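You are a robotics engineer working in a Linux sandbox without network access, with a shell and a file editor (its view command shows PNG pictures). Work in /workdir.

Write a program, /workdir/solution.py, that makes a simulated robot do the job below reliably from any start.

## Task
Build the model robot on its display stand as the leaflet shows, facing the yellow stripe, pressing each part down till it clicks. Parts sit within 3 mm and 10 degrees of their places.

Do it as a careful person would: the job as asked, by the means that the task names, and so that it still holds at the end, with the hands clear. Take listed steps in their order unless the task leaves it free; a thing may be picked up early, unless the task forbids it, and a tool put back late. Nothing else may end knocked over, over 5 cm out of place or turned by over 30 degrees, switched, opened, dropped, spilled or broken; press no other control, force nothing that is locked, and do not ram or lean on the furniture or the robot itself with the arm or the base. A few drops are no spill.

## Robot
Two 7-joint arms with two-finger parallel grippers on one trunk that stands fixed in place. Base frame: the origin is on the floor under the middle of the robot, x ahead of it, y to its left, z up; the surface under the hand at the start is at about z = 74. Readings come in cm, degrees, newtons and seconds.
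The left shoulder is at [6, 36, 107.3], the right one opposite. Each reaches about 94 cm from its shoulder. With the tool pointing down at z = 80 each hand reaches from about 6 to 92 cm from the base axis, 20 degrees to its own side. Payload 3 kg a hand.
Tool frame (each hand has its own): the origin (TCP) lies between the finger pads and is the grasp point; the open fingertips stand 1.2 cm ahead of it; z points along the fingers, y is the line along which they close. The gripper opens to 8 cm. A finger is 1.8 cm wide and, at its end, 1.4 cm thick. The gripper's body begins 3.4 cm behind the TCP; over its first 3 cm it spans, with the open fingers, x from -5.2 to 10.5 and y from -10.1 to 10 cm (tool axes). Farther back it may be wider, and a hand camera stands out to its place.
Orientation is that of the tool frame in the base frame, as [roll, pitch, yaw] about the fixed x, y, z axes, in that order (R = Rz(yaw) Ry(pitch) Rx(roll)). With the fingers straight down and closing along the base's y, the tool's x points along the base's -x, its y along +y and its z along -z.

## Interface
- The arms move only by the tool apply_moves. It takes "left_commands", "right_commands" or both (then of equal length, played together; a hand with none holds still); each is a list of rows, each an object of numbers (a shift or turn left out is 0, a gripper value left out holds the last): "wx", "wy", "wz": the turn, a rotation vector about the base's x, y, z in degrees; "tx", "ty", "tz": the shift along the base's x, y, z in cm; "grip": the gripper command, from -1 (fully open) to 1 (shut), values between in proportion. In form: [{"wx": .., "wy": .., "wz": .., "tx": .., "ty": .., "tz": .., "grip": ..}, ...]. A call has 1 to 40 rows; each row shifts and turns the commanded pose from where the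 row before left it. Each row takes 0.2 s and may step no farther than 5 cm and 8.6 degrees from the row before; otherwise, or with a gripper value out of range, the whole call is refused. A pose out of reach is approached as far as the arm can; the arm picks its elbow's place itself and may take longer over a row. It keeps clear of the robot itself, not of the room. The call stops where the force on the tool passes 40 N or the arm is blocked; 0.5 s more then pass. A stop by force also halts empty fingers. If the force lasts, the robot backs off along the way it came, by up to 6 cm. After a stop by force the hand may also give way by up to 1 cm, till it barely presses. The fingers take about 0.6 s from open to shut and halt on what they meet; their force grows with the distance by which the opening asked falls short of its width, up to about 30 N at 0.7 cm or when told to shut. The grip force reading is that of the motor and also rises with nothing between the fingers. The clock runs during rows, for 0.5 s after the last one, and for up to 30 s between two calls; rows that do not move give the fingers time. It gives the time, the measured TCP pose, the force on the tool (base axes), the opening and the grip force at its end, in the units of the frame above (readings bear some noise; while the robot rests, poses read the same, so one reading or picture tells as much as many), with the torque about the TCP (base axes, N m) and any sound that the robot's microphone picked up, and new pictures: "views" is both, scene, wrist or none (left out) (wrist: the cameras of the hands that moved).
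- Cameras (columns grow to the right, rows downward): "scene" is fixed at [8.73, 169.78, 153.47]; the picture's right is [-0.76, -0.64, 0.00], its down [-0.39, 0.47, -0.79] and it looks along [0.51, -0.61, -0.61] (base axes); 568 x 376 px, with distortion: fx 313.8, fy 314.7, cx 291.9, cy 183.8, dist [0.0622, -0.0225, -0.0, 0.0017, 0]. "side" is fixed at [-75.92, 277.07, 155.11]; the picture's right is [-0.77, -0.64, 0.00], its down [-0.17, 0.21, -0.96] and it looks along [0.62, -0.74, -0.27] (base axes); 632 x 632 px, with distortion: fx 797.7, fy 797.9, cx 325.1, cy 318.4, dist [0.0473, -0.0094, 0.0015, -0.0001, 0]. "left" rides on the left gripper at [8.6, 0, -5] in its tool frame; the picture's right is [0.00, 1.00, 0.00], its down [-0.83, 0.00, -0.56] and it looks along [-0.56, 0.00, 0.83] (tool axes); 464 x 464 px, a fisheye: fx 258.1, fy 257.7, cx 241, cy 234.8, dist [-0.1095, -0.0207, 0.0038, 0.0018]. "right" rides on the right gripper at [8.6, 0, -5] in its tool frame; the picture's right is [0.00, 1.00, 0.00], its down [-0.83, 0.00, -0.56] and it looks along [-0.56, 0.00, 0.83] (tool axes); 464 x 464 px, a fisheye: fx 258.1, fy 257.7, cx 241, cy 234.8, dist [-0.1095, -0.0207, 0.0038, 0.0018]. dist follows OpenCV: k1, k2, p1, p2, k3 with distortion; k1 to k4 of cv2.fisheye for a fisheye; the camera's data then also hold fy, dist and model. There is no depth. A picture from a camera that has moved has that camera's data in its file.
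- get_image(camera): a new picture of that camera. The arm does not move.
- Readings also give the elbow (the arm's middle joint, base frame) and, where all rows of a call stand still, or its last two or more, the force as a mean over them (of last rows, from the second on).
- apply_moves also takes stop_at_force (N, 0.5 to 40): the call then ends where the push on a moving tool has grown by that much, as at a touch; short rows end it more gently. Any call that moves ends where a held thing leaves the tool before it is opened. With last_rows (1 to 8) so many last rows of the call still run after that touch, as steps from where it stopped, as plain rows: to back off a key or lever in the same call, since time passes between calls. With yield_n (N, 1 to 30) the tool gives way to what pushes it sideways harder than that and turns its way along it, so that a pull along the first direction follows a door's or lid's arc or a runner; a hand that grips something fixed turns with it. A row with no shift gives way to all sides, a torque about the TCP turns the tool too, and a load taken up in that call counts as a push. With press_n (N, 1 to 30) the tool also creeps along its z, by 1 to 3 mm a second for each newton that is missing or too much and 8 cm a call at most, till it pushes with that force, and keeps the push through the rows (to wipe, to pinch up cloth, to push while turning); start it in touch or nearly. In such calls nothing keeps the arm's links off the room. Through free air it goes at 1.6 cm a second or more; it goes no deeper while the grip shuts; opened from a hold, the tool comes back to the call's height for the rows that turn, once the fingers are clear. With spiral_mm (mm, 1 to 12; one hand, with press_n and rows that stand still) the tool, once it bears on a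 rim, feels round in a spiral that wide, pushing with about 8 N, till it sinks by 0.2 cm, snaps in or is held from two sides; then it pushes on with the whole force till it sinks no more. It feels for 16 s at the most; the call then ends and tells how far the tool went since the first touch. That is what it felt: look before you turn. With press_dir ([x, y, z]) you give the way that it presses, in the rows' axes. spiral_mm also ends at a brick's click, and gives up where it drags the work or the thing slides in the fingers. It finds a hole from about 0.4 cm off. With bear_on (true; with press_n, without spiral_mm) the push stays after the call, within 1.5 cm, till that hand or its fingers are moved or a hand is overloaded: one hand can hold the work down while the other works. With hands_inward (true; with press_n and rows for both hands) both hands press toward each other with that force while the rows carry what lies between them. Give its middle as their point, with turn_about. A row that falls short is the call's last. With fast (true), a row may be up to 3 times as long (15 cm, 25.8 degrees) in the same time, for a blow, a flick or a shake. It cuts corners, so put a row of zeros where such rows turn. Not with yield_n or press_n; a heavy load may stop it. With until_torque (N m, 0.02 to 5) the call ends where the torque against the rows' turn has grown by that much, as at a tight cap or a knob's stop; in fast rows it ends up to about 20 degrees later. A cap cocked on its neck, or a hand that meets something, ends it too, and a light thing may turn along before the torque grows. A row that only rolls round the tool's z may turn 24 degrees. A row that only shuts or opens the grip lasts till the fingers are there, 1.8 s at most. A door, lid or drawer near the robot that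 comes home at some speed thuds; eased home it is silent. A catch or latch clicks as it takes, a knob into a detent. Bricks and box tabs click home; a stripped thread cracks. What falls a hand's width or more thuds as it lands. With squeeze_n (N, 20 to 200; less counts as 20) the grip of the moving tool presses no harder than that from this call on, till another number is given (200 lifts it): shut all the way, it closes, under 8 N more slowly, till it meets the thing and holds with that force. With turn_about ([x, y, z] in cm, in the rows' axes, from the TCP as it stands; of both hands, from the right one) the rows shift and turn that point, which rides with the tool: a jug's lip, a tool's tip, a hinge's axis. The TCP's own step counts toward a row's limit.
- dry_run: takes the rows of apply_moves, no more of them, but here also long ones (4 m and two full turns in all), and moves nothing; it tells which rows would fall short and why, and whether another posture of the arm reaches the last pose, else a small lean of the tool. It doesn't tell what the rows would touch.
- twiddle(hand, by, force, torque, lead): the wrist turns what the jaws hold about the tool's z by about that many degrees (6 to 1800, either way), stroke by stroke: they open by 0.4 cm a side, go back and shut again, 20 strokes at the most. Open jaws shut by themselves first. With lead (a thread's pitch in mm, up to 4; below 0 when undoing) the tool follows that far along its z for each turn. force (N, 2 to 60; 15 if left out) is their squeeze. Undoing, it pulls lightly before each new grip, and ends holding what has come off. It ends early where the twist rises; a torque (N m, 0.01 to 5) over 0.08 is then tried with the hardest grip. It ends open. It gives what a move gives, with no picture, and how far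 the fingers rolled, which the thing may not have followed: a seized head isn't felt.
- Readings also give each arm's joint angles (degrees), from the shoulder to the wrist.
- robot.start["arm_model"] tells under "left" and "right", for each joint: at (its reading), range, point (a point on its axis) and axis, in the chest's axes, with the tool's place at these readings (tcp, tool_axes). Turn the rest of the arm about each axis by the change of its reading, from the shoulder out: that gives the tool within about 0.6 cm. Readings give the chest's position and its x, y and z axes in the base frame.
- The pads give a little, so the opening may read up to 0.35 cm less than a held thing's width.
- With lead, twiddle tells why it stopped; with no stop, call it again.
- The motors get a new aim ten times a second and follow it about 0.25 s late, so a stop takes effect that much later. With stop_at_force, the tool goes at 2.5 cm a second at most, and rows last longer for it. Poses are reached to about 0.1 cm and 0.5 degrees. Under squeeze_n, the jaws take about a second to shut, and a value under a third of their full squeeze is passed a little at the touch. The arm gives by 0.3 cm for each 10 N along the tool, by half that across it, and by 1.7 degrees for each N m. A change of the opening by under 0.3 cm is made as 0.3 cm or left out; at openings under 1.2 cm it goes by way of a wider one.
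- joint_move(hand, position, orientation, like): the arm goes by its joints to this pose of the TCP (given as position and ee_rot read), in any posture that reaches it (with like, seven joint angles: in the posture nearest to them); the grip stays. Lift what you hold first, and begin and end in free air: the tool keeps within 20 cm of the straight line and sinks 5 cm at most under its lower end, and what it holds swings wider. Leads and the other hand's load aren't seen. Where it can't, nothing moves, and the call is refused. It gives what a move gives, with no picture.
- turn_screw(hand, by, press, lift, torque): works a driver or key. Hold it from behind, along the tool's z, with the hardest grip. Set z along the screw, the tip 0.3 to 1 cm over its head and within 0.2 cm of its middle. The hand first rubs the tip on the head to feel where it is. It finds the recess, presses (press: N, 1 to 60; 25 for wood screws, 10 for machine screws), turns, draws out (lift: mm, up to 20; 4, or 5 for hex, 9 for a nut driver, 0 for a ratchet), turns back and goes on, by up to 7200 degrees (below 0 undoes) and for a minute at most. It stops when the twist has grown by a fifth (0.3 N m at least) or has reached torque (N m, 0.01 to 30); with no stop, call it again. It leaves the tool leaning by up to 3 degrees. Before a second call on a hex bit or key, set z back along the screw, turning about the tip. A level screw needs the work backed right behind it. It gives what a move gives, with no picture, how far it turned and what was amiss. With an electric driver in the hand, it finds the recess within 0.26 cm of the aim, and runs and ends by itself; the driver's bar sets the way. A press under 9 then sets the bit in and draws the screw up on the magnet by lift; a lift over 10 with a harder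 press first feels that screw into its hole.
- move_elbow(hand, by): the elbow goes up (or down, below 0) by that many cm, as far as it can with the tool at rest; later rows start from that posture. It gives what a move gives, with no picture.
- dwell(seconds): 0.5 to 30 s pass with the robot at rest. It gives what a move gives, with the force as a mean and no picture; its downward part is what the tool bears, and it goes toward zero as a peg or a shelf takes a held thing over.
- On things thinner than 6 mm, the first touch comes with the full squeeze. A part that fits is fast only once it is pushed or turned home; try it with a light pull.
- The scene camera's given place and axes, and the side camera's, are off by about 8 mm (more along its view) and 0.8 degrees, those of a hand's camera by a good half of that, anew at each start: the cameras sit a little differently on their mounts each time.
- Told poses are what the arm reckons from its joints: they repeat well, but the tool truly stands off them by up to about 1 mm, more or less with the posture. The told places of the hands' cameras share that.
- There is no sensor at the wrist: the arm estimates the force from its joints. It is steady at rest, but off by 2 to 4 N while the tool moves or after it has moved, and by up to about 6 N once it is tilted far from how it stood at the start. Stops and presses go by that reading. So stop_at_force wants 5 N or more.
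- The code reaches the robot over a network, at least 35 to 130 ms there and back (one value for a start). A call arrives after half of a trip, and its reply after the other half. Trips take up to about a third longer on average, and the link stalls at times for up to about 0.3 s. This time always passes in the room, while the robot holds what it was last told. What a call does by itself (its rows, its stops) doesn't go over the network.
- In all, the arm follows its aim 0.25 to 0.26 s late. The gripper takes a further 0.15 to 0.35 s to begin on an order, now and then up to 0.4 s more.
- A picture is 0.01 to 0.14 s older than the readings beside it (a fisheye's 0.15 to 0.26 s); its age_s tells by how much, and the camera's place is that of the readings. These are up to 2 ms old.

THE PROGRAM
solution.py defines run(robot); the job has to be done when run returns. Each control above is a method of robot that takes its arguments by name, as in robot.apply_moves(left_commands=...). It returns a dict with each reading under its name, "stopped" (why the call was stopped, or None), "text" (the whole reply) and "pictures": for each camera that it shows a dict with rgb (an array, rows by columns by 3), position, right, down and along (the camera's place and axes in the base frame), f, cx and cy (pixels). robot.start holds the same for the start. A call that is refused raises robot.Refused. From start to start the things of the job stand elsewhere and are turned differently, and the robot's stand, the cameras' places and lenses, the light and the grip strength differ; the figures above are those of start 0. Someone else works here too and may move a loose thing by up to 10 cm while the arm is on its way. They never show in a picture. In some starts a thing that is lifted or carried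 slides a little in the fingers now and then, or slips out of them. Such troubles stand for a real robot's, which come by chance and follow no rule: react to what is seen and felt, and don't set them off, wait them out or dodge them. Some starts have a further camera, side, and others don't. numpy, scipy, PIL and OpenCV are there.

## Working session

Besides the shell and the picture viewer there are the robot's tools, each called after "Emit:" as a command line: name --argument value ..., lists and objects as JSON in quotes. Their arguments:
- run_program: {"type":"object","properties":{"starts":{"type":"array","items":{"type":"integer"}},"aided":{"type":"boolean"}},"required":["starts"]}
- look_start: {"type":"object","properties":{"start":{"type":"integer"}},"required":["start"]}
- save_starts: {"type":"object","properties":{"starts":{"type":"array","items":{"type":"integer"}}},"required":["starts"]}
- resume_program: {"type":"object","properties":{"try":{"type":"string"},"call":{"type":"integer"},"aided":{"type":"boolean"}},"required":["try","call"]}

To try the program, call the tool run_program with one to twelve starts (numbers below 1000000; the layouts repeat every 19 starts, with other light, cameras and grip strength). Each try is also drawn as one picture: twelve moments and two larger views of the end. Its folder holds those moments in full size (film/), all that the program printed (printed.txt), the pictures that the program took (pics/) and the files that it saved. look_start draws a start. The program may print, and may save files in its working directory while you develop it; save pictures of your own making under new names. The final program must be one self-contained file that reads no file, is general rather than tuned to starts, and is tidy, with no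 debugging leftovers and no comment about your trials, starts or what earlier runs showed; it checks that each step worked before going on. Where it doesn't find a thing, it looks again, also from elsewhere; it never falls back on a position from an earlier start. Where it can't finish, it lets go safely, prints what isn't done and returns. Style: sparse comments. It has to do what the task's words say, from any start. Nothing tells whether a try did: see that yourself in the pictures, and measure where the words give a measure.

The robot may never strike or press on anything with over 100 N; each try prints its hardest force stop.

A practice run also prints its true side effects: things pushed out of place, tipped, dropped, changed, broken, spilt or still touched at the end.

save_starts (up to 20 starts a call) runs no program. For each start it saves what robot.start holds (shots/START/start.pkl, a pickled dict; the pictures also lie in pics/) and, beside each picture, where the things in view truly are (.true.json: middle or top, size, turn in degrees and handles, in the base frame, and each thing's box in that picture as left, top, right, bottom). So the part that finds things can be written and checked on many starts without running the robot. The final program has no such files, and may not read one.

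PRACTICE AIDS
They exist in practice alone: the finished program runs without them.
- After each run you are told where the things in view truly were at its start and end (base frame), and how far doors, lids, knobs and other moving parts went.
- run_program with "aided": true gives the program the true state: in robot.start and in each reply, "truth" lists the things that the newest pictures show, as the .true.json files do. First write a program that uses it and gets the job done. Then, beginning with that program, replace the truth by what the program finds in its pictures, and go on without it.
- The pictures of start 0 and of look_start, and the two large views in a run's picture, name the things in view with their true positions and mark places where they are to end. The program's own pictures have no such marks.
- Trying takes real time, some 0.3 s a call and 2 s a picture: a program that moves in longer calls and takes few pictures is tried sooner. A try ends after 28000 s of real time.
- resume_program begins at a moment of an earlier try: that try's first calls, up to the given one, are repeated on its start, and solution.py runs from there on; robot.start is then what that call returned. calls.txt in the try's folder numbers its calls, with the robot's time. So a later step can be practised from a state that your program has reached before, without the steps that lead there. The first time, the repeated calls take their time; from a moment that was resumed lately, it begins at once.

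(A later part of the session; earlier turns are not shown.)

```bash
cd /workdir; cat src/d_arm.py src/e_desk.py
```

```text
from c_vision import *


# ---------------------------------------------------------------- arms

class Chain:
    """Kinematics of one arm, for many poses at once."""

    def __init__(self, model, chest):
        self.axes = unit(np.array(model['axis'], float))
        self.points = np.array(model['point']) + chest
        self.at = np.radians(model['at'])
        self.low, self.high = np.radians(model['range']).T
        self.tool = frame(np.array(model['tool_axes']).T, np.array(model['tcp']) + chest)
        self.cross = [np.cross(np.eye(3), a) for a in self.axes]

    def forward(self, q):
        R, p = np.tile(np.eye(3), (len(q), 1, 1)), np.zeros((len(q), 3))
        axes, points = [], []
        for j, K in enumerate(self.cross):
            axes.append(R @ self.axes[j])
            points.append(R @ self.points[j] + p)
            a = (q[:, j] - self.at[j])[:, None, None]
            R = R @ (np.eye(3) + np.sin(a) * K + (1 - np.cos(a)) * K @ K)
            p = points[-1] - R @ self.points[j]
        return frame(R, p) @ self.tool, np.stack(axes, 1), np.stack(points, 1)

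    def inverse(self, goals):
        """Elbow-up joint angles (degrees), and the degrees left to the nearest limit."""
        q = np.tile(np.radians([0., 25, 0, 105, 0, 50, 0]), (len(goals), 1))
        out = goals[:, :3, 3] - 20 * goals[:, :3, 2] - self.points[0]
        q[:, 0] = np.arctan2(out[:, 1], out[:, 0]) * self.axes[0, 2]
        for step in range(24):
            T, axes, points = self.forward(q)
            if step < 4:
                x = goals[:, :3, 0]
                q[:, 6] += np.arctan2((np.cross(T[:, :3, 0], x) * axes[:, 6]).sum(1), (T[:, :3, 0] * x).sum(1))
                T, axes, points = self.forward(q)
            spin = Rotation.from_matrix(goals[:, :3, :3] @ T[:, :3, :3].transpose(0, 2, 1)).as_rotvec()
            error = np.hstack([goals[:, :3, 3] - T[:, :3, 3], 25 * spin])
            J = np.concatenate([np.cross(axes, T[:, None, :3, 3] - points), 25 * axes], 2)
            drift = np.zeros_like(q)
            if step < 18:
                drift[:, 2] = -.4 * q[:, 2]
                drift[:, 5] = np.maximum(.25 - q[:, 5], 0)
            wanted = error - (drift[:, None] @ J)[:, 0]
            damped = J.transpose(0, 2, 1) @ J + (20 if step < 8 else 1) * np.eye(6)
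            dq = drift + (J @ np.linalg.solve(damped, wanted[..., None]))[..., 0]
            q += dq / np.maximum(1, np.abs(dq).max(1, keepdims=True) / .5)
            q[:, :6] = np.clip(q[:, :6], self.low[:6], self.high[:6])
        middle = (self.low[6] + self.high[6]) / 2
        q[:, 6] = (q[:, 6] - middle + np.pi) % (2 * np.pi) - np.pi + middle
        room = np.degrees(np.minimum(q - self.low, self.high - q))
        room[:, 3] = np.minimum(room[:, 3], np.degrees(q[:, 3]) - 32)
        return np.degrees(q), np.where(norm(error) < .3, room.min(1), -1.)


# ---------------------------------------------------------------- collisions

Boxes = namedtuple('Boxes', 'pose half')


def boxes(bounds, T=np.eye(4)):
    """Boxes from rows of x0, x1, y0, y1, z0, z1 in the frame or frames T."""
    bounds = np.asarray(bounds, float)
    low, high = bounds[..., 0::2], bounds[..., 1::2]
    pose = T[..., None, :, :] @ shift((low + high) / 2)
    return Boxes(pose, np.broadcast_to((high - low) / 2, pose.shape[:-2] + (3,)))


def joined(*sets):
    return Boxes(np.concatenate([s.pose for s in sets], -3), np.concatenate([s.half for s in sets], -2))


def hull(S):
    """Middles and half sizes of upright boxes round the boxes S."""
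    return np.float32(S.pose[..., :3, 3]), np.float32(np.abs(S.pose[..., :3, :3]) @ S.half[..., None])[..., 0]


def bottom(S):
    return np.subtract(*hull(S))[..., 2].min(-1)


def gaps(A, B, cap=3.):
    """For each row of the boxes A, the least gap to the boxes B (one set, or one for each row)."""
    (a, ra), (b, rb) = hull(A), hull(B)
    near = True
    for k in range(3):
        near = near & (np.abs(a[:, :, None, k] - b[..., None, :, k]) < ra[:, :, None, k] + rb[..., None, :, k] + cap)
    least = np.full(len(a), cap)
    pairs = np.argwhere(near)
    for first in range(0, len(pairs), 20000):
        n, i, j = pairs[first:first + 20000].T
        j = (n, j) if b.ndim == 3 else j
        T = inv(A.pose[n, i]) @ B.pose[j]
        own, other = np.broadcast_to(np.eye(3), (len(n), 3, 3)), T[:, :3, :3].transpose(0, 2, 1)
        edges = unit(np.cross(own[:, :, None], other[:, None]).reshape(-1, 9, 3) + 1e-7)
        axes = np.concatenate([own, other, edges], 1)
        gap = (np.abs(axes @ T[:, :3, 3:]) - np.abs(axes) @ A.half[n, i][..., None]
               - np.abs(axes @ T[:, :3, :3]) @ B.half[j][..., None])
        np.minimum.at(least, n, gap.max((1, 2)))
    return least


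FINGER = np.array([(-.9, .9, 0, 1.45, -.6, 1.2), (-1, 1, 0, 2, -1.4, -.6), (-1.05, 1.05, 0, 2.55, -3.4, -1.4)])
PALM = np.array([(-3.2, 3.2, -6, 6, -11.5, -3.4), (-2.6, 2.6, -10.2, 10.2, -10.5, -3.4),
                 (-5.3, -3, -1.7, 1.7, -8.4, -4.8), (7.4, 11.1, -1.7, 1.7, -8.6, -4.6),
                 (3, 8.5, -1.2, 1.2, -10, -6.5), (-4.5, 4.5, -4.5, 4.5, -26, -11.5), (-3.5, 3.5, -9, 9, -15.5, -11.5)])
FINGER_SHAPE, PALM_SHAPE = (Shape([block(DARK, *bounds) for bounds in part], 20) for part in (FINGER, PALM))


def screens(T, width):
    """A gripper as shapes that hide things from a camera."""
    return [(PALM_SHAPE, T)] + [(FINGER_SHAPE, T @ turn(Z, side) @ shift(width / 2 * Y)) for side in (0, 180)]


def gripper(T, width, slack=0.):
    """The boxes of a gripper whose fingers sweep from width to width + slack."""
    half = np.broadcast_to(width, T.shape[:-2])[..., None, None] / 2
    one = FINGER + half * [0, 0, 1, 1, 0, 0] + np.array([0, 0, 0, slack / 2, 0, 0])
    two = one[..., [0, 1, 3, 2, 4, 5]] * [1, 1, -1, -1, 1, 1]
    return joined(boxes(np.concatenate([one, two], -2), T), boxes(PALM, T))


def links(chain, q):
    """The boxes of wrist and forearm."""
    _, axes, points = chain.forward(np.radians(q))
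    parts, sense = [], np.sign(((points[:, 3] - points[:, 5]) * axes[:, 4]).sum(1))[:, None]
    for along, bounds in ((unit(points[:, 6] - points[:, 5]), [(-5.5, 13.5, -5.5, 5.5, -5.5, 5.5)]),
                          (axes[:, 4] * sense, [(-5.5, 40, -6, 6, -6.5, 6.5), (-4.8, 26, -4.8, 4.8, -12.5, 12.5)])):
        R = np.stack([along, np.cross(axes[:, 5], along), axes[:, 5]], 2)
        parts.append(boxes(bounds, frame(R, points[:, 5])))
    return joined(*parts)


# ---------------------------------------------------------------- motion

DOWN = frame(np.diag([-1., 1, -1]))
STILL = [{}, {}]
EMPTY = .15  # what shut jaws read at most with nothing between them


def route(A, B, vias=(), extra=0., step=2.5):
    """Poses from A to B through vias (x, y, z, share of the turn done); the tool rolls by extra degrees more."""
    tilt = swing(A[:3, 2], B[:3, 2])
    roll = heading(inv(tilt @ A) @ B) + extra
    tilt = untwist(tilt)[3:]
    knots, samples = np.array([(*A[:3, 3], 0), *vias, (*B[:3, 3], 1)]), []
    for a, b in zip(knots, knots[1:]):
        if norm(b - a) > 1e-6 or not vias:
            count = max(norm(b[:3] - a[:3]) / step, (b[3] - a[3]) * (np.degrees(norm(tilt)) + abs(roll)) / 8)
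            samples += [*np.linspace(a, b, int(count) + 2)[1:], b]
    samples = np.array(samples or knots)
    share = samples[:, 3]
    poses = frame(Rotation.from_rotvec(share[:, None] * tilt).as_matrix()) @ A @ turn(Z, share * roll)
    return placed(poses, samples[:, :3])


def detours(a, b, side, back):
    """Sets of vias from a to b, the shortest first."""
    found = {}
    for height, aside, share in itertools.product((0, 83, 88, 93, 99, 104), lattice((0, -back), (0, 14)), (.5, 0, 1)):
        up, over = np.maximum(a, (-999, -999, height)), np.maximum(b, (-999, -999, height))
        middle = (up + over) / 2 + (aside[0], aside[1] * side, 0)
        vias = ((*up, 0), (*middle, share), (*over, 1))
        found[vias] = norm(np.diff([a, up, middle, over, b], axis=0)).sum() + 8 * abs(share - .5)
    return [()] + sorted(found, key=found.get)


def rows(start, poses):
    before = np.concatenate([start[None], poses[:-1]])
    spin = Rotation.from_matrix(poses[:, :3, :3] @ before[:, :3, :3].transpose(0, 2, 1)).as_rotvec(degrees=True)
    steps = np.hstack([poses[:, :3, 3] - before[:, :3, 3], spin])
    return [dict(zip(('tx', 'ty', 'tz', 'wx', 'wy', 'wz'), map(float, step))) for step in steps]


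Load = namedtuple('Load', 'name pose width')


class Rig:
    """The two hands with their cameras.

    fix corrects a camera's place on its mount. base takes a hand's told poses to true ones;
    offset does so as the last picture of the mat's grid showed it.
    """

    def __init__(self, robot):
        self.robot, self.state, self.heard = robot, robot.start, ''
        chest = np.array(self.state['chest position'])
        self.chain = {hand: Chain(self.state['arm_model'][hand], chest) for hand in HANDS}
        self.mount = {hand: inv(self.told(hand)) @ camera_pose(self.state['pictures'][hand]) for hand in HANDS}
        self.fix, self.base, self.offset = ({hand: np.eye(4) for hand in HANDS} for _ in range(3))
        self.load, self.mat = dict.fromkeys(HANDS), None

    def call(self, control, **arguments):
        self.state = {**self.state, **getattr(self.robot, control)(**arguments)}
        self.heard += ' '.join(line for line in self.state['text'].splitlines() if line.startswith('heard'))

    def told(self, hand):
        R = Rotation.from_euler('xyz', self.state[hand + '_ee_rot'], degrees=True).as_matrix()
        return frame(R, self.state[hand + '_position'])

    def tool(self, hand):
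        return self.offset[hand] @ self.told(hand)

    def width(self, hand):
        return self.state[hand + '_gripper_width']

    def joints(self, hand):
        return np.array(self.state[hand + '_joint angles'])

    def look(self, hand):
        self.call('get_image', camera=hand)
        picture, back = self.state['pictures'][hand], inv(self.mount[hand] @ self.fix[hand])
        other = back @ inv(self.tool(hand)) @ self.tool(OTHER[hand])
        view = View(picture, screens(back, self.width(hand)) + screens(other, self.width(OTHER[hand])))
        view.pose = self.base[hand] @ view.told @ self.fix[hand]
        if self.mat is not None:
            pin(view, self.mat)
            self.offset[hand] = view.pose @ inv(view.told @ self.fix[hand])
        return view

    def holds(self, hand):
        """Whether a part is still between the fingers."""
        if self.load[hand] and self.width(hand) < max(self.load[hand].width / 2 - .3, EMPTY):
            self.load[hand] = None
        return self.load[hand] is not None

    def part(self, hand):
        return self.tool(hand) @ self.load[hand].pose

    def send(self, hand, steps, **options):
        for first in range(0, len(steps), 40):
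            self.call('apply_moves', **{hand + '_commands': steps[first:first + 40]}, **options)
            if self.load[hand] and not self.holds(hand):
                raise Trouble(f'the part slipped out of the {hand} hand')
            if self.state['stopped']:
                break

    def grip(self, hand, width):
        self.send(hand, [{'grip': float(1 - min(width, 8) / 4)}])
        return self.width(hand)

    def line(self, hand, goal, step=2., **options):
        """Moves straight to the goal; tells whether the tool got there."""
        start = self.tool(hand)
        self.send(hand, rows(start, route(start, goal, step=step)) + STILL, **options)
        distance, degrees = apart(self.tool(hand), goal)
        return distance < .4 and degrees < 2

    def press(self, hand, newtons, way=-Z, **options):
        """Bears down with a force; tells how high the held part is then."""
        self.send(hand, [{}] * 8, press_n=float(newtons), press_dir=[float(c) for c in way], **options)
        return self.part(hand)[2, 3]

    def settle(self, hand, goal, point=np.zeros(3), within=.07):
        """Takes out what is left of a move, as judged at a point of the tool."""
        for _ in range(3):
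            distance, degrees = apart(self.tool(hand), goal, point)
            if distance < within and degrees < .6:
                break
            start = self.tool(hand)
            self.send(hand, rows(start, (start @ twist(.7 * untwist(inv(start) @ goal)))[None]) + STILL)

    def body(self, hand, poses, q):
        parts = [gripper(poses, self.width(hand)), links(self.chain[hand], q)]
        if self.load[hand]:
            parts.append(boxes(SHAPES[self.load[hand].name].bounds, poses @ self.load[hand].pose))
        return joined(*parts)

    def standing(self, hand):
        return Boxes(*(a[0] for a in self.body(hand, self.tool(hand)[None], self.joints(hand)[None])))

    def rolls(self, hand, start, goal):
        """The extra rolls with which the last joint stays within its range."""
        chain, found = self.chain[hand], []
        for extra in (0, -360, 360):
            poses = np.concatenate([start[None], route(start, goal, extra=extra, step=8)])
            last = np.unwrap(np.r_[self.joints(hand)[6], chain.inverse(poses)[0][:, 6]], period=360)[-1]
            if chain.low[6] < np.radians(last) < chain.high[6]:
                found.append(extra)
        return found

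    def find_way(self, hand, goal, obstacles):
        start, chain = self.tool(hand), self.chain[hand]
        obstacles, refusals = joined(obstacles, self.standing(OTHER[hand])), 0
        ways = detours(start[:3, 3], goal[:3, 3], SIDE[hand], 4 if self.load[hand] else 12)
        for extra, vias in itertools.product(self.rolls(hand, start, goal), ways):
            poses = np.concatenate([start[None], route(start, goal, vias, extra)])
            q, room = chain.inverse(poses)
            if room[2:].min(initial=room[-1]) < 0:
                continue
            gap = gaps(self.body(hand, poses, q), obstacles, 2.)
            gone = np.r_[0, np.cumsum(norm(np.diff(poses[:, :3, 3], axis=0)))]
            if (gap < np.minimum(np.minimum(gap[0] + gone / 5, gap[-1] + (gone[-1] - gone) / 5), 1.8) - .1).any():
                continue
            sparse = poses[np.unique(np.linspace(1, len(poses) - 1, 40).astype(int))]
            try:
                if 'short' not in self.robot.dry_run(**{hand + '_commands': rows(start, sparse)})['text']:
                    return poses
            except self.robot.Refused:
                continue
            refusals += 1
            if refusals == 5:
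                break
        return None

    def travel(self, hand, goal, obstacles):
        poses = self.find_way(hand, goal, obstacles)
        if poses is None:
            raise NoWay(f'the {hand} hand finds no free way')
        self.send(hand, rows(poses[0], poses[1:]) + STILL)
        distance, degrees = apart(self.tool(hand), goal)
        if self.state['stopped'] or distance > 1 or degrees > 4:
            raise Trouble(f'the {hand} hand did not arrive')

    def stances(self, hand, target, distance, slants, obstacles):
        """Free tool poses from which the hand's camera has the target well in view, with their costs."""
        yaw, pitch, around, slant = lattice(np.arange(-180, 180, 20), (-15, 0, 15, 30), np.arange(0, 360, 30),
                                            slants).T
        sight = (turn(Z, around) @ turn(Y, -slant))[:, :3, :3] @ -Z
        poses = turn(Z, yaw) @ turn(Y, -pitch) @ DOWN
        poses[:, :3, 3] = target - distance * sight - poses[:, :3, :3] @ self.mount[hand][:3, 3]
        aside = angle((poses @ self.mount[hand])[:, :3, :3] @ (0, -.2, 1), sight)
        keep = aside < 24
        poses, sight, cost = poses[keep], sight[keep], (aside[keep] / 20) ** 2 + np.abs(pitch[keep]) / 30
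        q, room = self.chain[hand].inverse(poses)
        free = gaps(self.body(hand, poses, q), joined(obstacles, self.standing(OTHER[hand]))) > 2
        across = unit(np.cross(sight, Z))
        rays = boxes([(-.5, .5, -.5, .5, -distance, -min(distance - 1, 9))],
                     frame(np.stack([across, np.cross(sight, across), sight], 2), target))
        cost += 4 * (gaps(rays, obstacles, .1) < 0) + np.maximum(30 - room, 0) / 15
        cost += np.abs(q - self.joints(hand)).sum(1) / 150
        keep = free & (room > 10)
        return poses[keep], sight[keep], cost[keep]

    def take(self, hand, poses, cost, obstacles):
        """Goes to the cheapest of the poses that it finds a way to."""
        for i in np.argsort(cost)[:6]:
            try:
                return self.travel(hand, poses[i], obstacles)
            except NoWay:
                pass
        raise NoWay(f'the {hand} hand finds no place to look from')
from d_arm import *


# ---------------------------------------------------------------- the work place

# In the mat's frame: the mat, the desk, and margins round them where other things stand.
ROOM = [(-12, 12, -44, 44, -.8, 0), (-15, 60, -90, 90, -10, -.8), (26, 60, -90, 90, 0, 12), (-15, 60, 56, 90, 0, 12),
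        (-15, 60, -90, -56, 0, 12), (-15, 60, 62, 90, 0, 50), (-15, 60, -90, -62, 0, 50)]
LEAFLET_LEAN = 36


@lru_cache(None)
def model(built):
    """The stand with the parts built so far."""
    return Shape(SOLIDS['stand'] + [solid._replace(corners=solid.corners + SEATS[name])
                                    for name in built for solid in SOLIDS[name]])


def blobs(views, mat, xs, ys, z, colours):
    """The patches of some colours on the desk, each as its places in the mat's frame."""
    places = lattice(xs, ys, [z])
    found = (desk_map(views, apply(mat, places), colours) > .55).reshape(len(xs), -1)
    labels, count = ndimage.label(ndimage.binary_opening(found))
    return [places[labels.ravel() == k + 1] for k in range(count)]


def find_leaflet(views, mat):
    sheets = blobs(views, mat, np.arange(12, 20, .2), np.arange(-56, 56, .2), -.8, [WHITE, GREY])
    sheet = max(sheets, key=lambda places: np.ptp(places[:, 1]), default=None)
    if sheet is None or np.ptp(sheet[:, 1]) < 40:
        foot, right, left = 14, -56, 56
    else:
        foot = np.median([sheet[sheet[:, 1] == y, 0].min() for y in np.unique(sheet[:, 1])]) - .3
        right, left = sheet[:, 1].min() - 2, sheet[:, 1].max() + 2
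    return boxes([(0, 6, right, left, 0, 34)], mat @ shift([foot, 0, -.8]) @ turn(Y, LEAFLET_LEAN))


def find_posts(views, mat):
    found = []
    for places in blobs(views, mat, np.arange(-11, 11, .2), np.arange(-43, 43, .2), .2, [WOOD]):
        middle = np.median(places, 0)
        wooden = desk_map(views, apply(mat, middle + np.arange(12)[:, None] * .4 * Z), [WOOD])
        if len(places) > 12:
            found.append(np.repeat(middle * (1, 1, 0), 2) + (-1, 1, -1, 1, 0, .7 + .4 * np.r_[wooden > .8 * wooden[0], False].argmin()))
    return boxes(np.reshape(found, (-1, 6)), mat)


class Desk:
    """What is known of the mat, the stand, the loose parts and what else is in the way."""

    def __init__(self, views, mat, stand):
        self.mat, self.stand = mat, stand
        self.parts, self.built = {}, ()
        self.fixtures = joined(boxes(ROOM, mat), find_leaflet(views, mat), find_posts(views, mat))

    def seat(self, name):
        return self.stand @ shift(SEATS[name])

    def ground(self, points, ramp=2.5):
        beyond = (np.abs(apply(inv(self.mat), points)[:, :2]) - (12, 44)).max(1)
        x, y = np.abs(apply(inv(self.stand), points)[:, :2]).T
        on_stand = (x < 6.8) & (y < 5.8) & (x + y < 10.2)
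        return MAT_TOP + 1.4 * on_stand - MAT_THICKNESS * np.clip((beyond + .3) / ramp, 0, 1)

    def bodies(self, near, but=None):
        """The things that may hide what is at a point."""
        return [(model(self.built), self.stand)] + [(SHAPES[name], T) for name, T in self.parts.items()
                                                    if name != but and norm(T[:3, 3] - near) < 13]

    def things(self, but=None):
        return joined(boxes(model(self.built).bounds, self.stand),
                      *(boxes(SHAPES[name].bounds, T) for name, T in self.parts.items() if name != but))

    def obstacles(self, but=None):
        return joined(self.fixtures, self.things(but))

    def overlaps(self, name, T, others):
        core = SHAPES[name].bounds + np.tile((.3, -.3), 3)
        return gaps(boxes(core[(np.diff(core)[:, ::2] > 0).all(1)], T[None]), others, .1)[0] < 0

    def weigh(self, name, T, like):
        """A likeness, lowered where the part would sink in, float or stand in an odd way."""
        corners = apply(T, SHAPES[name].corners)
        lowest = (corners[:, 2] - self.ground(corners, .3)).min()
        doubt = .4 * max(-.2 - lowest, 0) + .15 * np.clip(lowest - .25, 0, 1) + .03 * (T[2, 2] < .8)
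        doubt += .15 * (self.ground(corners) > MAT_TOP).all()
        return like._replace(quality=like.quality - doubt)

    def search(self, views, names, low, high, cell=CELL, count=6, on_stand=False, lowest=.45):
        """Finds loose parts, the clearest first; what is found is ruled out for the others."""
        for name in names:
            self.parts.pop(name, None)
        hiding = [(model(self.built), self.stand)]
        sweep, found = Sweep(views, low, high, self.ground, hiding, cell), []
        if not on_stand:
            sweep.cover(boxes([(-7, 7, -6, 6, -3, 3)], self.stand), 0)
        for least in (.75, .62, lowest):
            taken = self.things()
            sweep.cover(taken, 1.1)
            for name in set(names) - set(self.parts):
                for T in sweep.guesses(name, count):
                    seeing, T = settled(views, SHAPES[name], T, hiding)
                    if seeing:
                        found.append((self.weigh(name, T, likeness(seeing, SHAPES[name], T, hiding)), name, T))
            assigned = set(self.parts)
            for like, name, T in sorted(found, key=lambda f: -f[0].score):
                if name not in assigned and like.quality > lowest and not self.overlaps(name, T, taken):
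                    assigned.add(name)
                    taken = joined(taken, boxes(SHAPES[name].bounds, T))
                    if like.quality > least:
                        self.parts[name] = T
            if set(names) <= set(self.parts):
                break
            count *= 2
```

```bash
cd /workdir; cat src/f_plan.py
```

```text
from e_desk import *


# ---------------------------------------------------------------- grasps

class Grasps(namedtuple('Grasps', 'pose width cost seat_cost')):
    """Tool poses in a part's frame, with how poor each is for holding the part and for pressing it home."""

    def pick(self, i):
        return Grasps(*(column[i] for column in self))


SLACK, BACK = 1.2, 4.5  # how much wider than a part the jaws open, and from how far they approach it
JAW = lattice(np.linspace(-1.1, 1.1, 12), [0.], np.arange(-3.4, 1.5, .2))
PAD = (np.abs(JAW[:, 0]) < 1) & (JAW[:, 2] > -.7) & (JAW[:, 2] < 1.1)


@lru_cache(None)
def relief(name, axis):
    """How far a part stands out each way along one of its axes, on a grid of millimetres."""
    ticks, n = np.arange(-90, 91) * .1, np.eye(3)[axis]
    plane = lattice(ticks, ticks) @ np.delete(np.eye(3), axis, 0)
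    return [(20 - SHAPES[name].cast(plane + 20 * way, np.tile(-way, (len(plane), 1)))[0]).astype(np.float32)
            for way in (n, -n)]


def rate(name, poses, axis):
    """Centres tool poses that close along an axis of the part between its faces, and rates them."""
    cells = np.clip(np.rint(np.delete(apply(poses, JAW), axis, 2) * 10).astype(int) + 90, 0, 180) @ (181, 1)
    sides = [heights[cells] for heights in relief(name, axis)]
    tops = np.maximum([side.max(1) for side in sides], -9)
    contact = PAD & (sides[0] > tops[0][:, None] - .07) & (sides[1] > tops[1][:, None] - .07)
    poses, area = poses.copy(), contact.sum(1) * .04
    poses[:, axis, 3] = (tops[0] - tops[1]) / 2
    centre = contact @ JAW / np.maximum(contact.sum(1), 1)[:, None]
    point = apply(poses, centre[:, None])[:, 0]
    cost = 1.5 / np.sqrt(area + .01) + np.abs(centre[:, 0]) + .15 * norm(point - SHAPES[name].middle)
    cost[(area < .15) | (tops.sum(0) > 6.6)] = np.inf
    cost[apply(inv(poses), SHAPES[name].corners)[..., 2].min(1) < -3.1] = np.inf
    lever = norm(point[:, :2] * np.where(np.arange(2) == axis, .45, 1))
    seat_cost = (lever / .4) ** 2 + .12 * np.abs(point[:, 2]) + (angle(poses[:, :3, 2], -Z) / 40) ** 2
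    seat_cost[(lever > .9) | (area < .4) | (axis == 2)] = np.inf
    return Grasps(poses, tops.sum(0), cost, seat_cost)


@lru_cache(None)
def grasps(name):
    """For each way to close and to approach, the best few places on the part at several depths."""
    shape, found = SHAPES[name], []
    for axis, degrees in itertools.product(range(3), range(0, 360, 15)):
        n = np.eye(3)[axis]
        T = turn(n, degrees) @ frame(np.roll(np.eye(3), axis - 1, 0))
        corners = apply(inv(T), shape.corners)
        low, high = np.rint(corners.min(0) / .25), np.rint(corners.max(0) / .25)
        places = .25 * lattice(np.arange(low[0], high[0] + 1), [0.], np.arange(low[2] - 3, low[2] + 13))
        rated = rate(name, T @ shift(places), axis)
        for cost, count in ((rated.cost.copy(), 5), (rated.cost + rated.seat_cost, 1)):
            for _ in range(count):
                if np.isfinite(cost.min()):
                    aside = np.abs(places[:, 0] - places[cost.argmin(), 0])
                    found.append(rated.pick((aside < .01) & (cost < cost.min() + 1.3)))
                    cost[(aside < .01) | (aside < 1.2) & (np.abs(rated.width - rated.width[cost.argmin()]) < .3)] = np.inf
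    every = Grasps(*map(np.concatenate, zip(*found)))
    every = Grasps(*map(np.concatenate, zip(every, every._replace(pose=every.pose @ turn(Z, 180)))))
    keys = (symmetries(name)[:, None] @ every.pose).reshape(-1, len(every.pose), 16) @ np.sqrt(np.arange(16) + 2.1)
    return every.pick(np.unique(keys.min(0).round(4), return_index=True)[1])


def squared(name, pose):
    """The grasp that the jaws make as they shut on a part that lies at this pose in the tool's frame."""
    twins = pose @ symmetries(name)
    pose = twins[np.abs(twins[:, 1, :3]).max(1).round(3).argmax()]
    axis = np.abs(pose[1, :3]).argmax()
    return rate(name, inv(swing(pose[:3, axis] * np.sign(pose[1, axis]), Y) @ pose)[None], axis)


def held(load):
    """The grasp by which a part is held. One that is held askew cannot be pressed home."""
    square = squared(load.name, load.pose)
    askew = not alike(load.name, load.pose, inv(square.pose[0]), .5, 9)
    return Grasps(inv(load.pose)[None], np.array([load.width]), np.zeros(1), square.seat_cost + (np.inf if askew else 0))


# ---------------------------------------------------------------- plans

Plan = namedtuple('Plan', 'cost grasp step tool next_grasp', defaults=(np.inf, None, None, None, None))
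Pick = namedtuple('Pick', 'hand tool width')
HANDOVER, RELAY = 3, 8


def backed(tools, distance=BACK):
    return tools @ shift(-distance * Z)


def raised(tools, height):
    return shift(height * Z) @ tools


def cheapest(plans):
    return min(plans, key=lambda plan: plan.cost)


class Planner:
    """Finds how one part gets to its seat: at once, by way of the other hand, or after being laid down anew."""

    def __init__(self, rig, desk, name, parks, shunned=()):
        self.rig, self.desk, self.name, self.parks, self.shunned = rig, desk, name, parks, shunned
        self.grasps, self.obstacles = grasps(name), desk.obstacles(name)
        self.seats = {hand: self.seating(hand, self.grasps)[0] for hand in HANDS}

    def slant(self, hand, tools):
        """The cost of a tool that leans, and of a camera that does not look down on the mat."""
        tilt, glance = angle(tools[:, :3, 2], -Z), angle((tools @ self.rig.mount[hand])[:, :3, 2], -Z)
        return np.where((tilt < 62) & (glance < 66), (tilt / 50) ** 2 + (glance / 55) ** 4, np.inf)

    def strain(self, hand, tools, widths, lift):
        """The cost of tool poses at which the jaws shut or open; inf where the hand does not fit or reach."""
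        cost = self.slant(hand, tools)
        i = np.flatnonzero(np.isfinite(cost))
        for moved, weight in ((tools, .2), (backed(tools, 2), .1), (backed(tools), .1), (raised(tools, lift / 2), .1),
                              (raised(tools, lift), .1)):
            gap = gaps(gripper(moved[i], widths[i], SLACK), self.obstacles, 1.)
            cost[i] += np.where(gap > .1, weight / np.maximum(gap, .1) - weight, np.inf)
            i = i[gap > .1]
        if len(i):
            others = joined(self.obstacles, gripper(self.parks[OTHER[hand]], 8))
            for moved in (tools[i], raised(backed(tools[i], 2), lift)):
                q, room = self.rig.chain[hand].inverse(moved)
                free = gaps(joined(links(self.rig.chain[hand], q), boxes(PALM[5:], moved)), others) > 1
                cost[i] += np.where(free & (room > 6), (np.maximum(30 - room, 0) / 20) ** 2, np.inf)
        for other, tool in self.shunned:
            if other == hand:
                turned = np.degrees(norm(untwist(inv(tool) @ tools)[:, 3:]))
                cost += 4 * (norm(tools[:, :3, 3] - tool[:3, 3]) < 2.5) * np.clip(1.5 - turned / 30, 0, 1)
        return cost

    def best_turned(self, hand, T, grasps, cost, lift):
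        """For each grasp of the part at T, the least cost over the part's symmetries, and the tool's pose."""
        i, turned = np.flatnonzero(np.isfinite(cost)), T @ symmetries(self.name)
        total, tools = np.full(len(cost), np.inf), T @ grasps.pose
        if len(i):
            options = turned @ grasps.pose[i, None]
            strain = self.strain(hand, options.reshape(-1, 4, 4), np.repeat(grasps.width[i], len(turned)), lift)
            strain = strain.reshape(len(i), -1)
            total[i], tools[i] = cost[i] + strain.min(1), options[np.arange(len(i)), strain.argmin(1)]
        return total, tools

    def seating(self, hand, grasps):
        return self.best_turned(hand, self.desk.seat(self.name), grasps, grasps.cost + grasps.seat_cost, 4.5)

    def from_rest(self, T, relays=1):
        """The cheapest plan for the part lying at T, and the pick that it begins with."""
        picks = {hand: self.best_turned(hand, T, self.grasps, self.grasps.cost, 3) for hand in HANDS}
        best, start = Plan(), None
        for way, hand in itertools.product((self.direct, self.handover, self.relay)[:2 + relays], HANDS):
            plan = way(hand, self.grasps, picks[hand][0], best.cost)
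            if plan.cost < best.cost:
                best, start = plan, Pick(hand, picks[hand][1][plan.grasp], self.grasps.width[plan.grasp])
        return best, start

    def askew(self, T):
        """A pick for a part that no square grasp reaches: the jaws close on it turned or off centre."""
        shape, turned = SHAPES[self.name], symmetries(self.name)
        middle, level = apply(T, shape.middle), swing(T[:3, np.abs(T[2, :3]).argmax()] * np.sign(max(T[2, :3], key=abs)), Z)
        for yaw, aside, tilt in itertools.product((0, 12, -12, 25, -25), (0 * X, -.4 * X, .4 * Y, -.4 * Y), (np.eye(4), level)):
            tools = shift(middle + aside) @ turn(Z, yaw) @ tilt @ shift(-middle) @ T @ turned[:, None] @ self.grasps.pose
            tools, cost = tools.reshape(-1, 4, 4), np.tile(self.grasps.cost, len(turned))
            keep = (angle(tools[:, :3, 2], -Z) < 48) & (cost < cost.min() + 2)
            tools, cost = tools[keep], cost[keep]
            x, y, z = np.moveaxis(np.abs(apply(inv(tools) @ T, shape.points) + 1.5 * Z), 2, 0)
            widths = 2 * (y * (x < 1.2) * (z < 2.9)).max(1)
            total = [np.where(widths < 6.8, cost + self.strain(hand, tools, widths, 3), np.inf) for hand in HANDS]
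            if np.min(total) < np.inf:
                side, i = np.unravel_index(np.argmin(total), np.shape(total))
                return Pick(HANDS[side], tools[i], widths[i])
        return None

    def from_hand(self, hand):
        best = Plan()
        for way in (self.direct, self.handover, self.relay):
            best = cheapest([best, way(hand, held(self.rig.load[hand]), np.zeros(1), best.cost)])
        return best

    def direct(self, hand, grasps, cost, bound):
        seats, tools = self.seating(hand, grasps._replace(cost=cost))
        i = seats.argmin()
        return Plan(seats[i], i, 'seat', tools[i])

    def handover(self, hand, grasps, cost, bound):
        seats = self.seats[OTHER[hand]]
        i, j = lattice(np.flatnonzero(cost < cost.min() + 3), np.flatnonzero(seats < seats.min() + 3)).T
        spread = angle(grasps.pose[i, :3, 2], self.grasps.pose[j, :3, 2])
        total = cost[i] + seats[j] + HANDOVER + np.where(spread > 65, np.abs(spread - 100) / 80, np.inf)
        order = np.argsort(total)[:min((total < bound).sum(), 6000)]
        best, tried = Plan(bound), set()
        for batch in np.array_split(order, len(order) // 300 + 1):
            batch = batch[total[batch] < best.cost - 1]
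            giver, taker = grasps.pick(i[batch]), self.grasps.pick(j[batch])
            gap = np.min([gaps(gripper(backed(giver.pose, a), giver.width, SLACK),
                               gripper(backed(taker.pose, b), taker.width, SLACK), 1.)
                          for a, b in ((0, 0), (2, 0), (0, 2))], 0) if len(batch) else np.zeros(0)
            penalty = total[batch] + .4 / np.maximum(gap, .1) - .4
            for k in np.argsort(penalty):
                pair = (giver.pose[k, :3, :3].round(2).tobytes(), taker.pose[k, :3, :3].round(2).tobytes())
                if gap[k] > .25 and pair not in tried and len(tried) < 25 and penalty[k] < best.cost - 1:
                    tried.add(pair)
                    strain, tool = self.meeting(hand, giver.pick(k), taker.pick(k))
                    best = cheapest([best, Plan(penalty[k] + strain, i[batch[k]], 'pass', tool, taker.pick(k))])
        return best if best.step else Plan()

    def meeting(self, hand, giver, taker):
        """Where, low over the mat, one hand can hold the part out to the other; and the cost of it."""
        side, other, across = SIDE[hand], OTHER[hand], inv(giver.pose) @ taker.pose
        yaw, tilt, roll = lattice(np.arange(-60, 61, 30), np.arange(0, 91, 15), np.arange(0, 360, 15)).T
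        first = turn(Z, yaw) @ turn(X, -side * tilt) @ DOWN @ turn(Z, roll)
        cost = 0
        for who, tools in ((hand, first), (other, first @ across)):
            along, glance = tools[:, :3, 2], angle((tools @ self.rig.mount[who])[:, :3, 2], -Z)
            cost = cost + (angle(along, -Z) / 80) ** 2 + (glance / 100) ** 2 + np.maximum(-along[:, 0], 0)
            cost[(along[:, 2] > .15) | (along[:, 1] * SIDE[who] > .2)] = np.inf
        turns = np.argsort(cost)[:min(np.isfinite(cost).sum(), 50)]
        spots = lattice((-3, 2), (-28, -17, 17, 28), (7, 11, 16))
        k, n = lattice(turns, np.arange(len(spots))).astype(int).T
        tools = placed(first[k], apply(self.desk.mat, spots[n]))
        cost = cost[k] + spots[n, 2] / 20 + np.abs(tools[:, 1, 3]) / 60
        poses = {hand: tools, other: tools @ across}
        part = boxes(SHAPES[self.name].bounds, tools @ inv(giver.pose))
        free = gaps(joined(part, gripper(tools, giver.width), gripper(poses[other], taker.width)), self.obstacles) > 2.5
        i = np.flatnonzero(free)[np.argsort(cost[free])[:160]]
        if not len(i):
            return np.inf, None
        bodies = []
        for who, pose in poses.items():
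            (q, room), (_, later) = (self.rig.chain[who].inverse(moved) for moved in (pose[i], backed(pose[i])))
            bodies.append(joined(links(self.rig.chain[who], q), boxes(PALM[5:], pose[i])))
            room = np.where(gaps(bodies[-1], self.obstacles) > 2.5, np.minimum(room, later), 0)
            cost[i] += np.where(room > 10, (np.maximum(35 - room, 0) / 20) ** 2, np.inf)
        cost[i[gaps(*bodies) < 2.5]] = np.inf
        i = i[cost[i].argmin()]
        return cost[i] - 1, tools[i]

    def layings(self, hand, grasps, cost):
        """The best ways to lay the part on the plane z = 0; a steady part may be let go leaning."""
        turned = symmetries(self.name)
        i = np.tile(np.flatnonzero(np.isfinite(cost)), len(turned))
        for steadiness, lean in ((10, 0), (30, 18)):
            for rest in rests(self.name, steadiness):
                tools = rest @ np.repeat(turned, len(i) // len(turned), 0) @ grasps.pose[i]
                along = tools[:, :3, 2]
                spin = unit(np.cross(along, -Z)) * np.radians(np.minimum(lean, angle(along, -Z)))[:, None]
                tools = frame(Rotation.from_rotvec(spin).as_matrix()) @ tools
                foot = apply(tools @ inv(grasps.pose[i]), SHAPES[self.name].corners)[..., 2].min(1)
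                drop = np.maximum(foot - bottom(gripper(tools, grasps.width[i], SLACK)) + .15, 0)
                tools[:, 2, 3] += drop - foot
                total = np.where(drop < .4, cost[i] + 5 * drop + lean / 10, np.inf)
                ranked = total + self.slant(hand, tools)
                if np.isfinite(ranked.min()):
                    yield rest, i[ranked.argmin()], tools[ranked.argmin()], total[ranked.argmin()]

    def free_spots(self, hand):
        spots = apply(self.desk.mat, lattice((-7, -3, 1, 5), np.arange(-30, 31, 3), [.05]))
        size = SHAPES[self.name].radius
        column = boxes([(-size, size, -size, size, .2, 3)], shift(spots))
        merit = np.minimum(gaps(column, self.desk.things(self.name), 6.), 30 * gaps(column, self.desk.fixtures, .2))
        merit = np.where(merit > .5, merit - norm(spots[:, :2] - (52, 14 * SIDE[hand])) / 7, -np.inf)
        for _ in range(4):
            if np.isfinite(merit.max()):
                spot = spots[merit.argmax()]
                merit[norm(spots - spot) < 10] = -np.inf
                yield spot

    def relay(self, hand, grasps, cost, bound, trials=8):
        least = RELAY + min(seats.min() for seats in self.seats.values()) + 1.5
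        if cost.min() + least >= bound:
            return Plan()
        places = [shift(spot) @ turn(Z, yaw) for spot in self.free_spots(hand) for yaw in range(0, 360, 30)]
        options = [(T @ rest, i, T @ tool, total) for rest, i, tool, total in self.layings(hand, grasps, cost)
                   for T in places]
        if not options:
            return Plan()
        lying, i, tools, total = map(np.array, zip(*options))
        total += self.strain(hand, tools, grasps.width[i], 3)
        promise = 6 * (1 - lying[:, 2, 2]) + 2 * lying[:, 0, 2]  # upright, or else with its top toward the robot
        best, hope = Plan(bound), total + promise / 2
        for _ in range(trials):
            k = np.where(total + least < best.cost, hope, np.inf).argmin()
            if hope[k] == np.inf or total[k] + least >= best.cost:
                break
            after = min(self.from_rest(lying[k], 0)[0].cost, 3 * RELAY + promise[k])
            best = cheapest([best, Plan(total[k] + RELAY + after, i[k], 'lay', tools[k])])
            turned = np.degrees(norm(untwist(inv(lying[k]) @ lying)[:, 3:]))
            hope += np.where(norm(lying[:, :3, 3] - lying[k, :3, 3]) < 8, 4, 1.5) * np.clip(1.2 - turned / 70, 0, 1)
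            hope[k] = np.inf
        return best if best.step else Plan()
```

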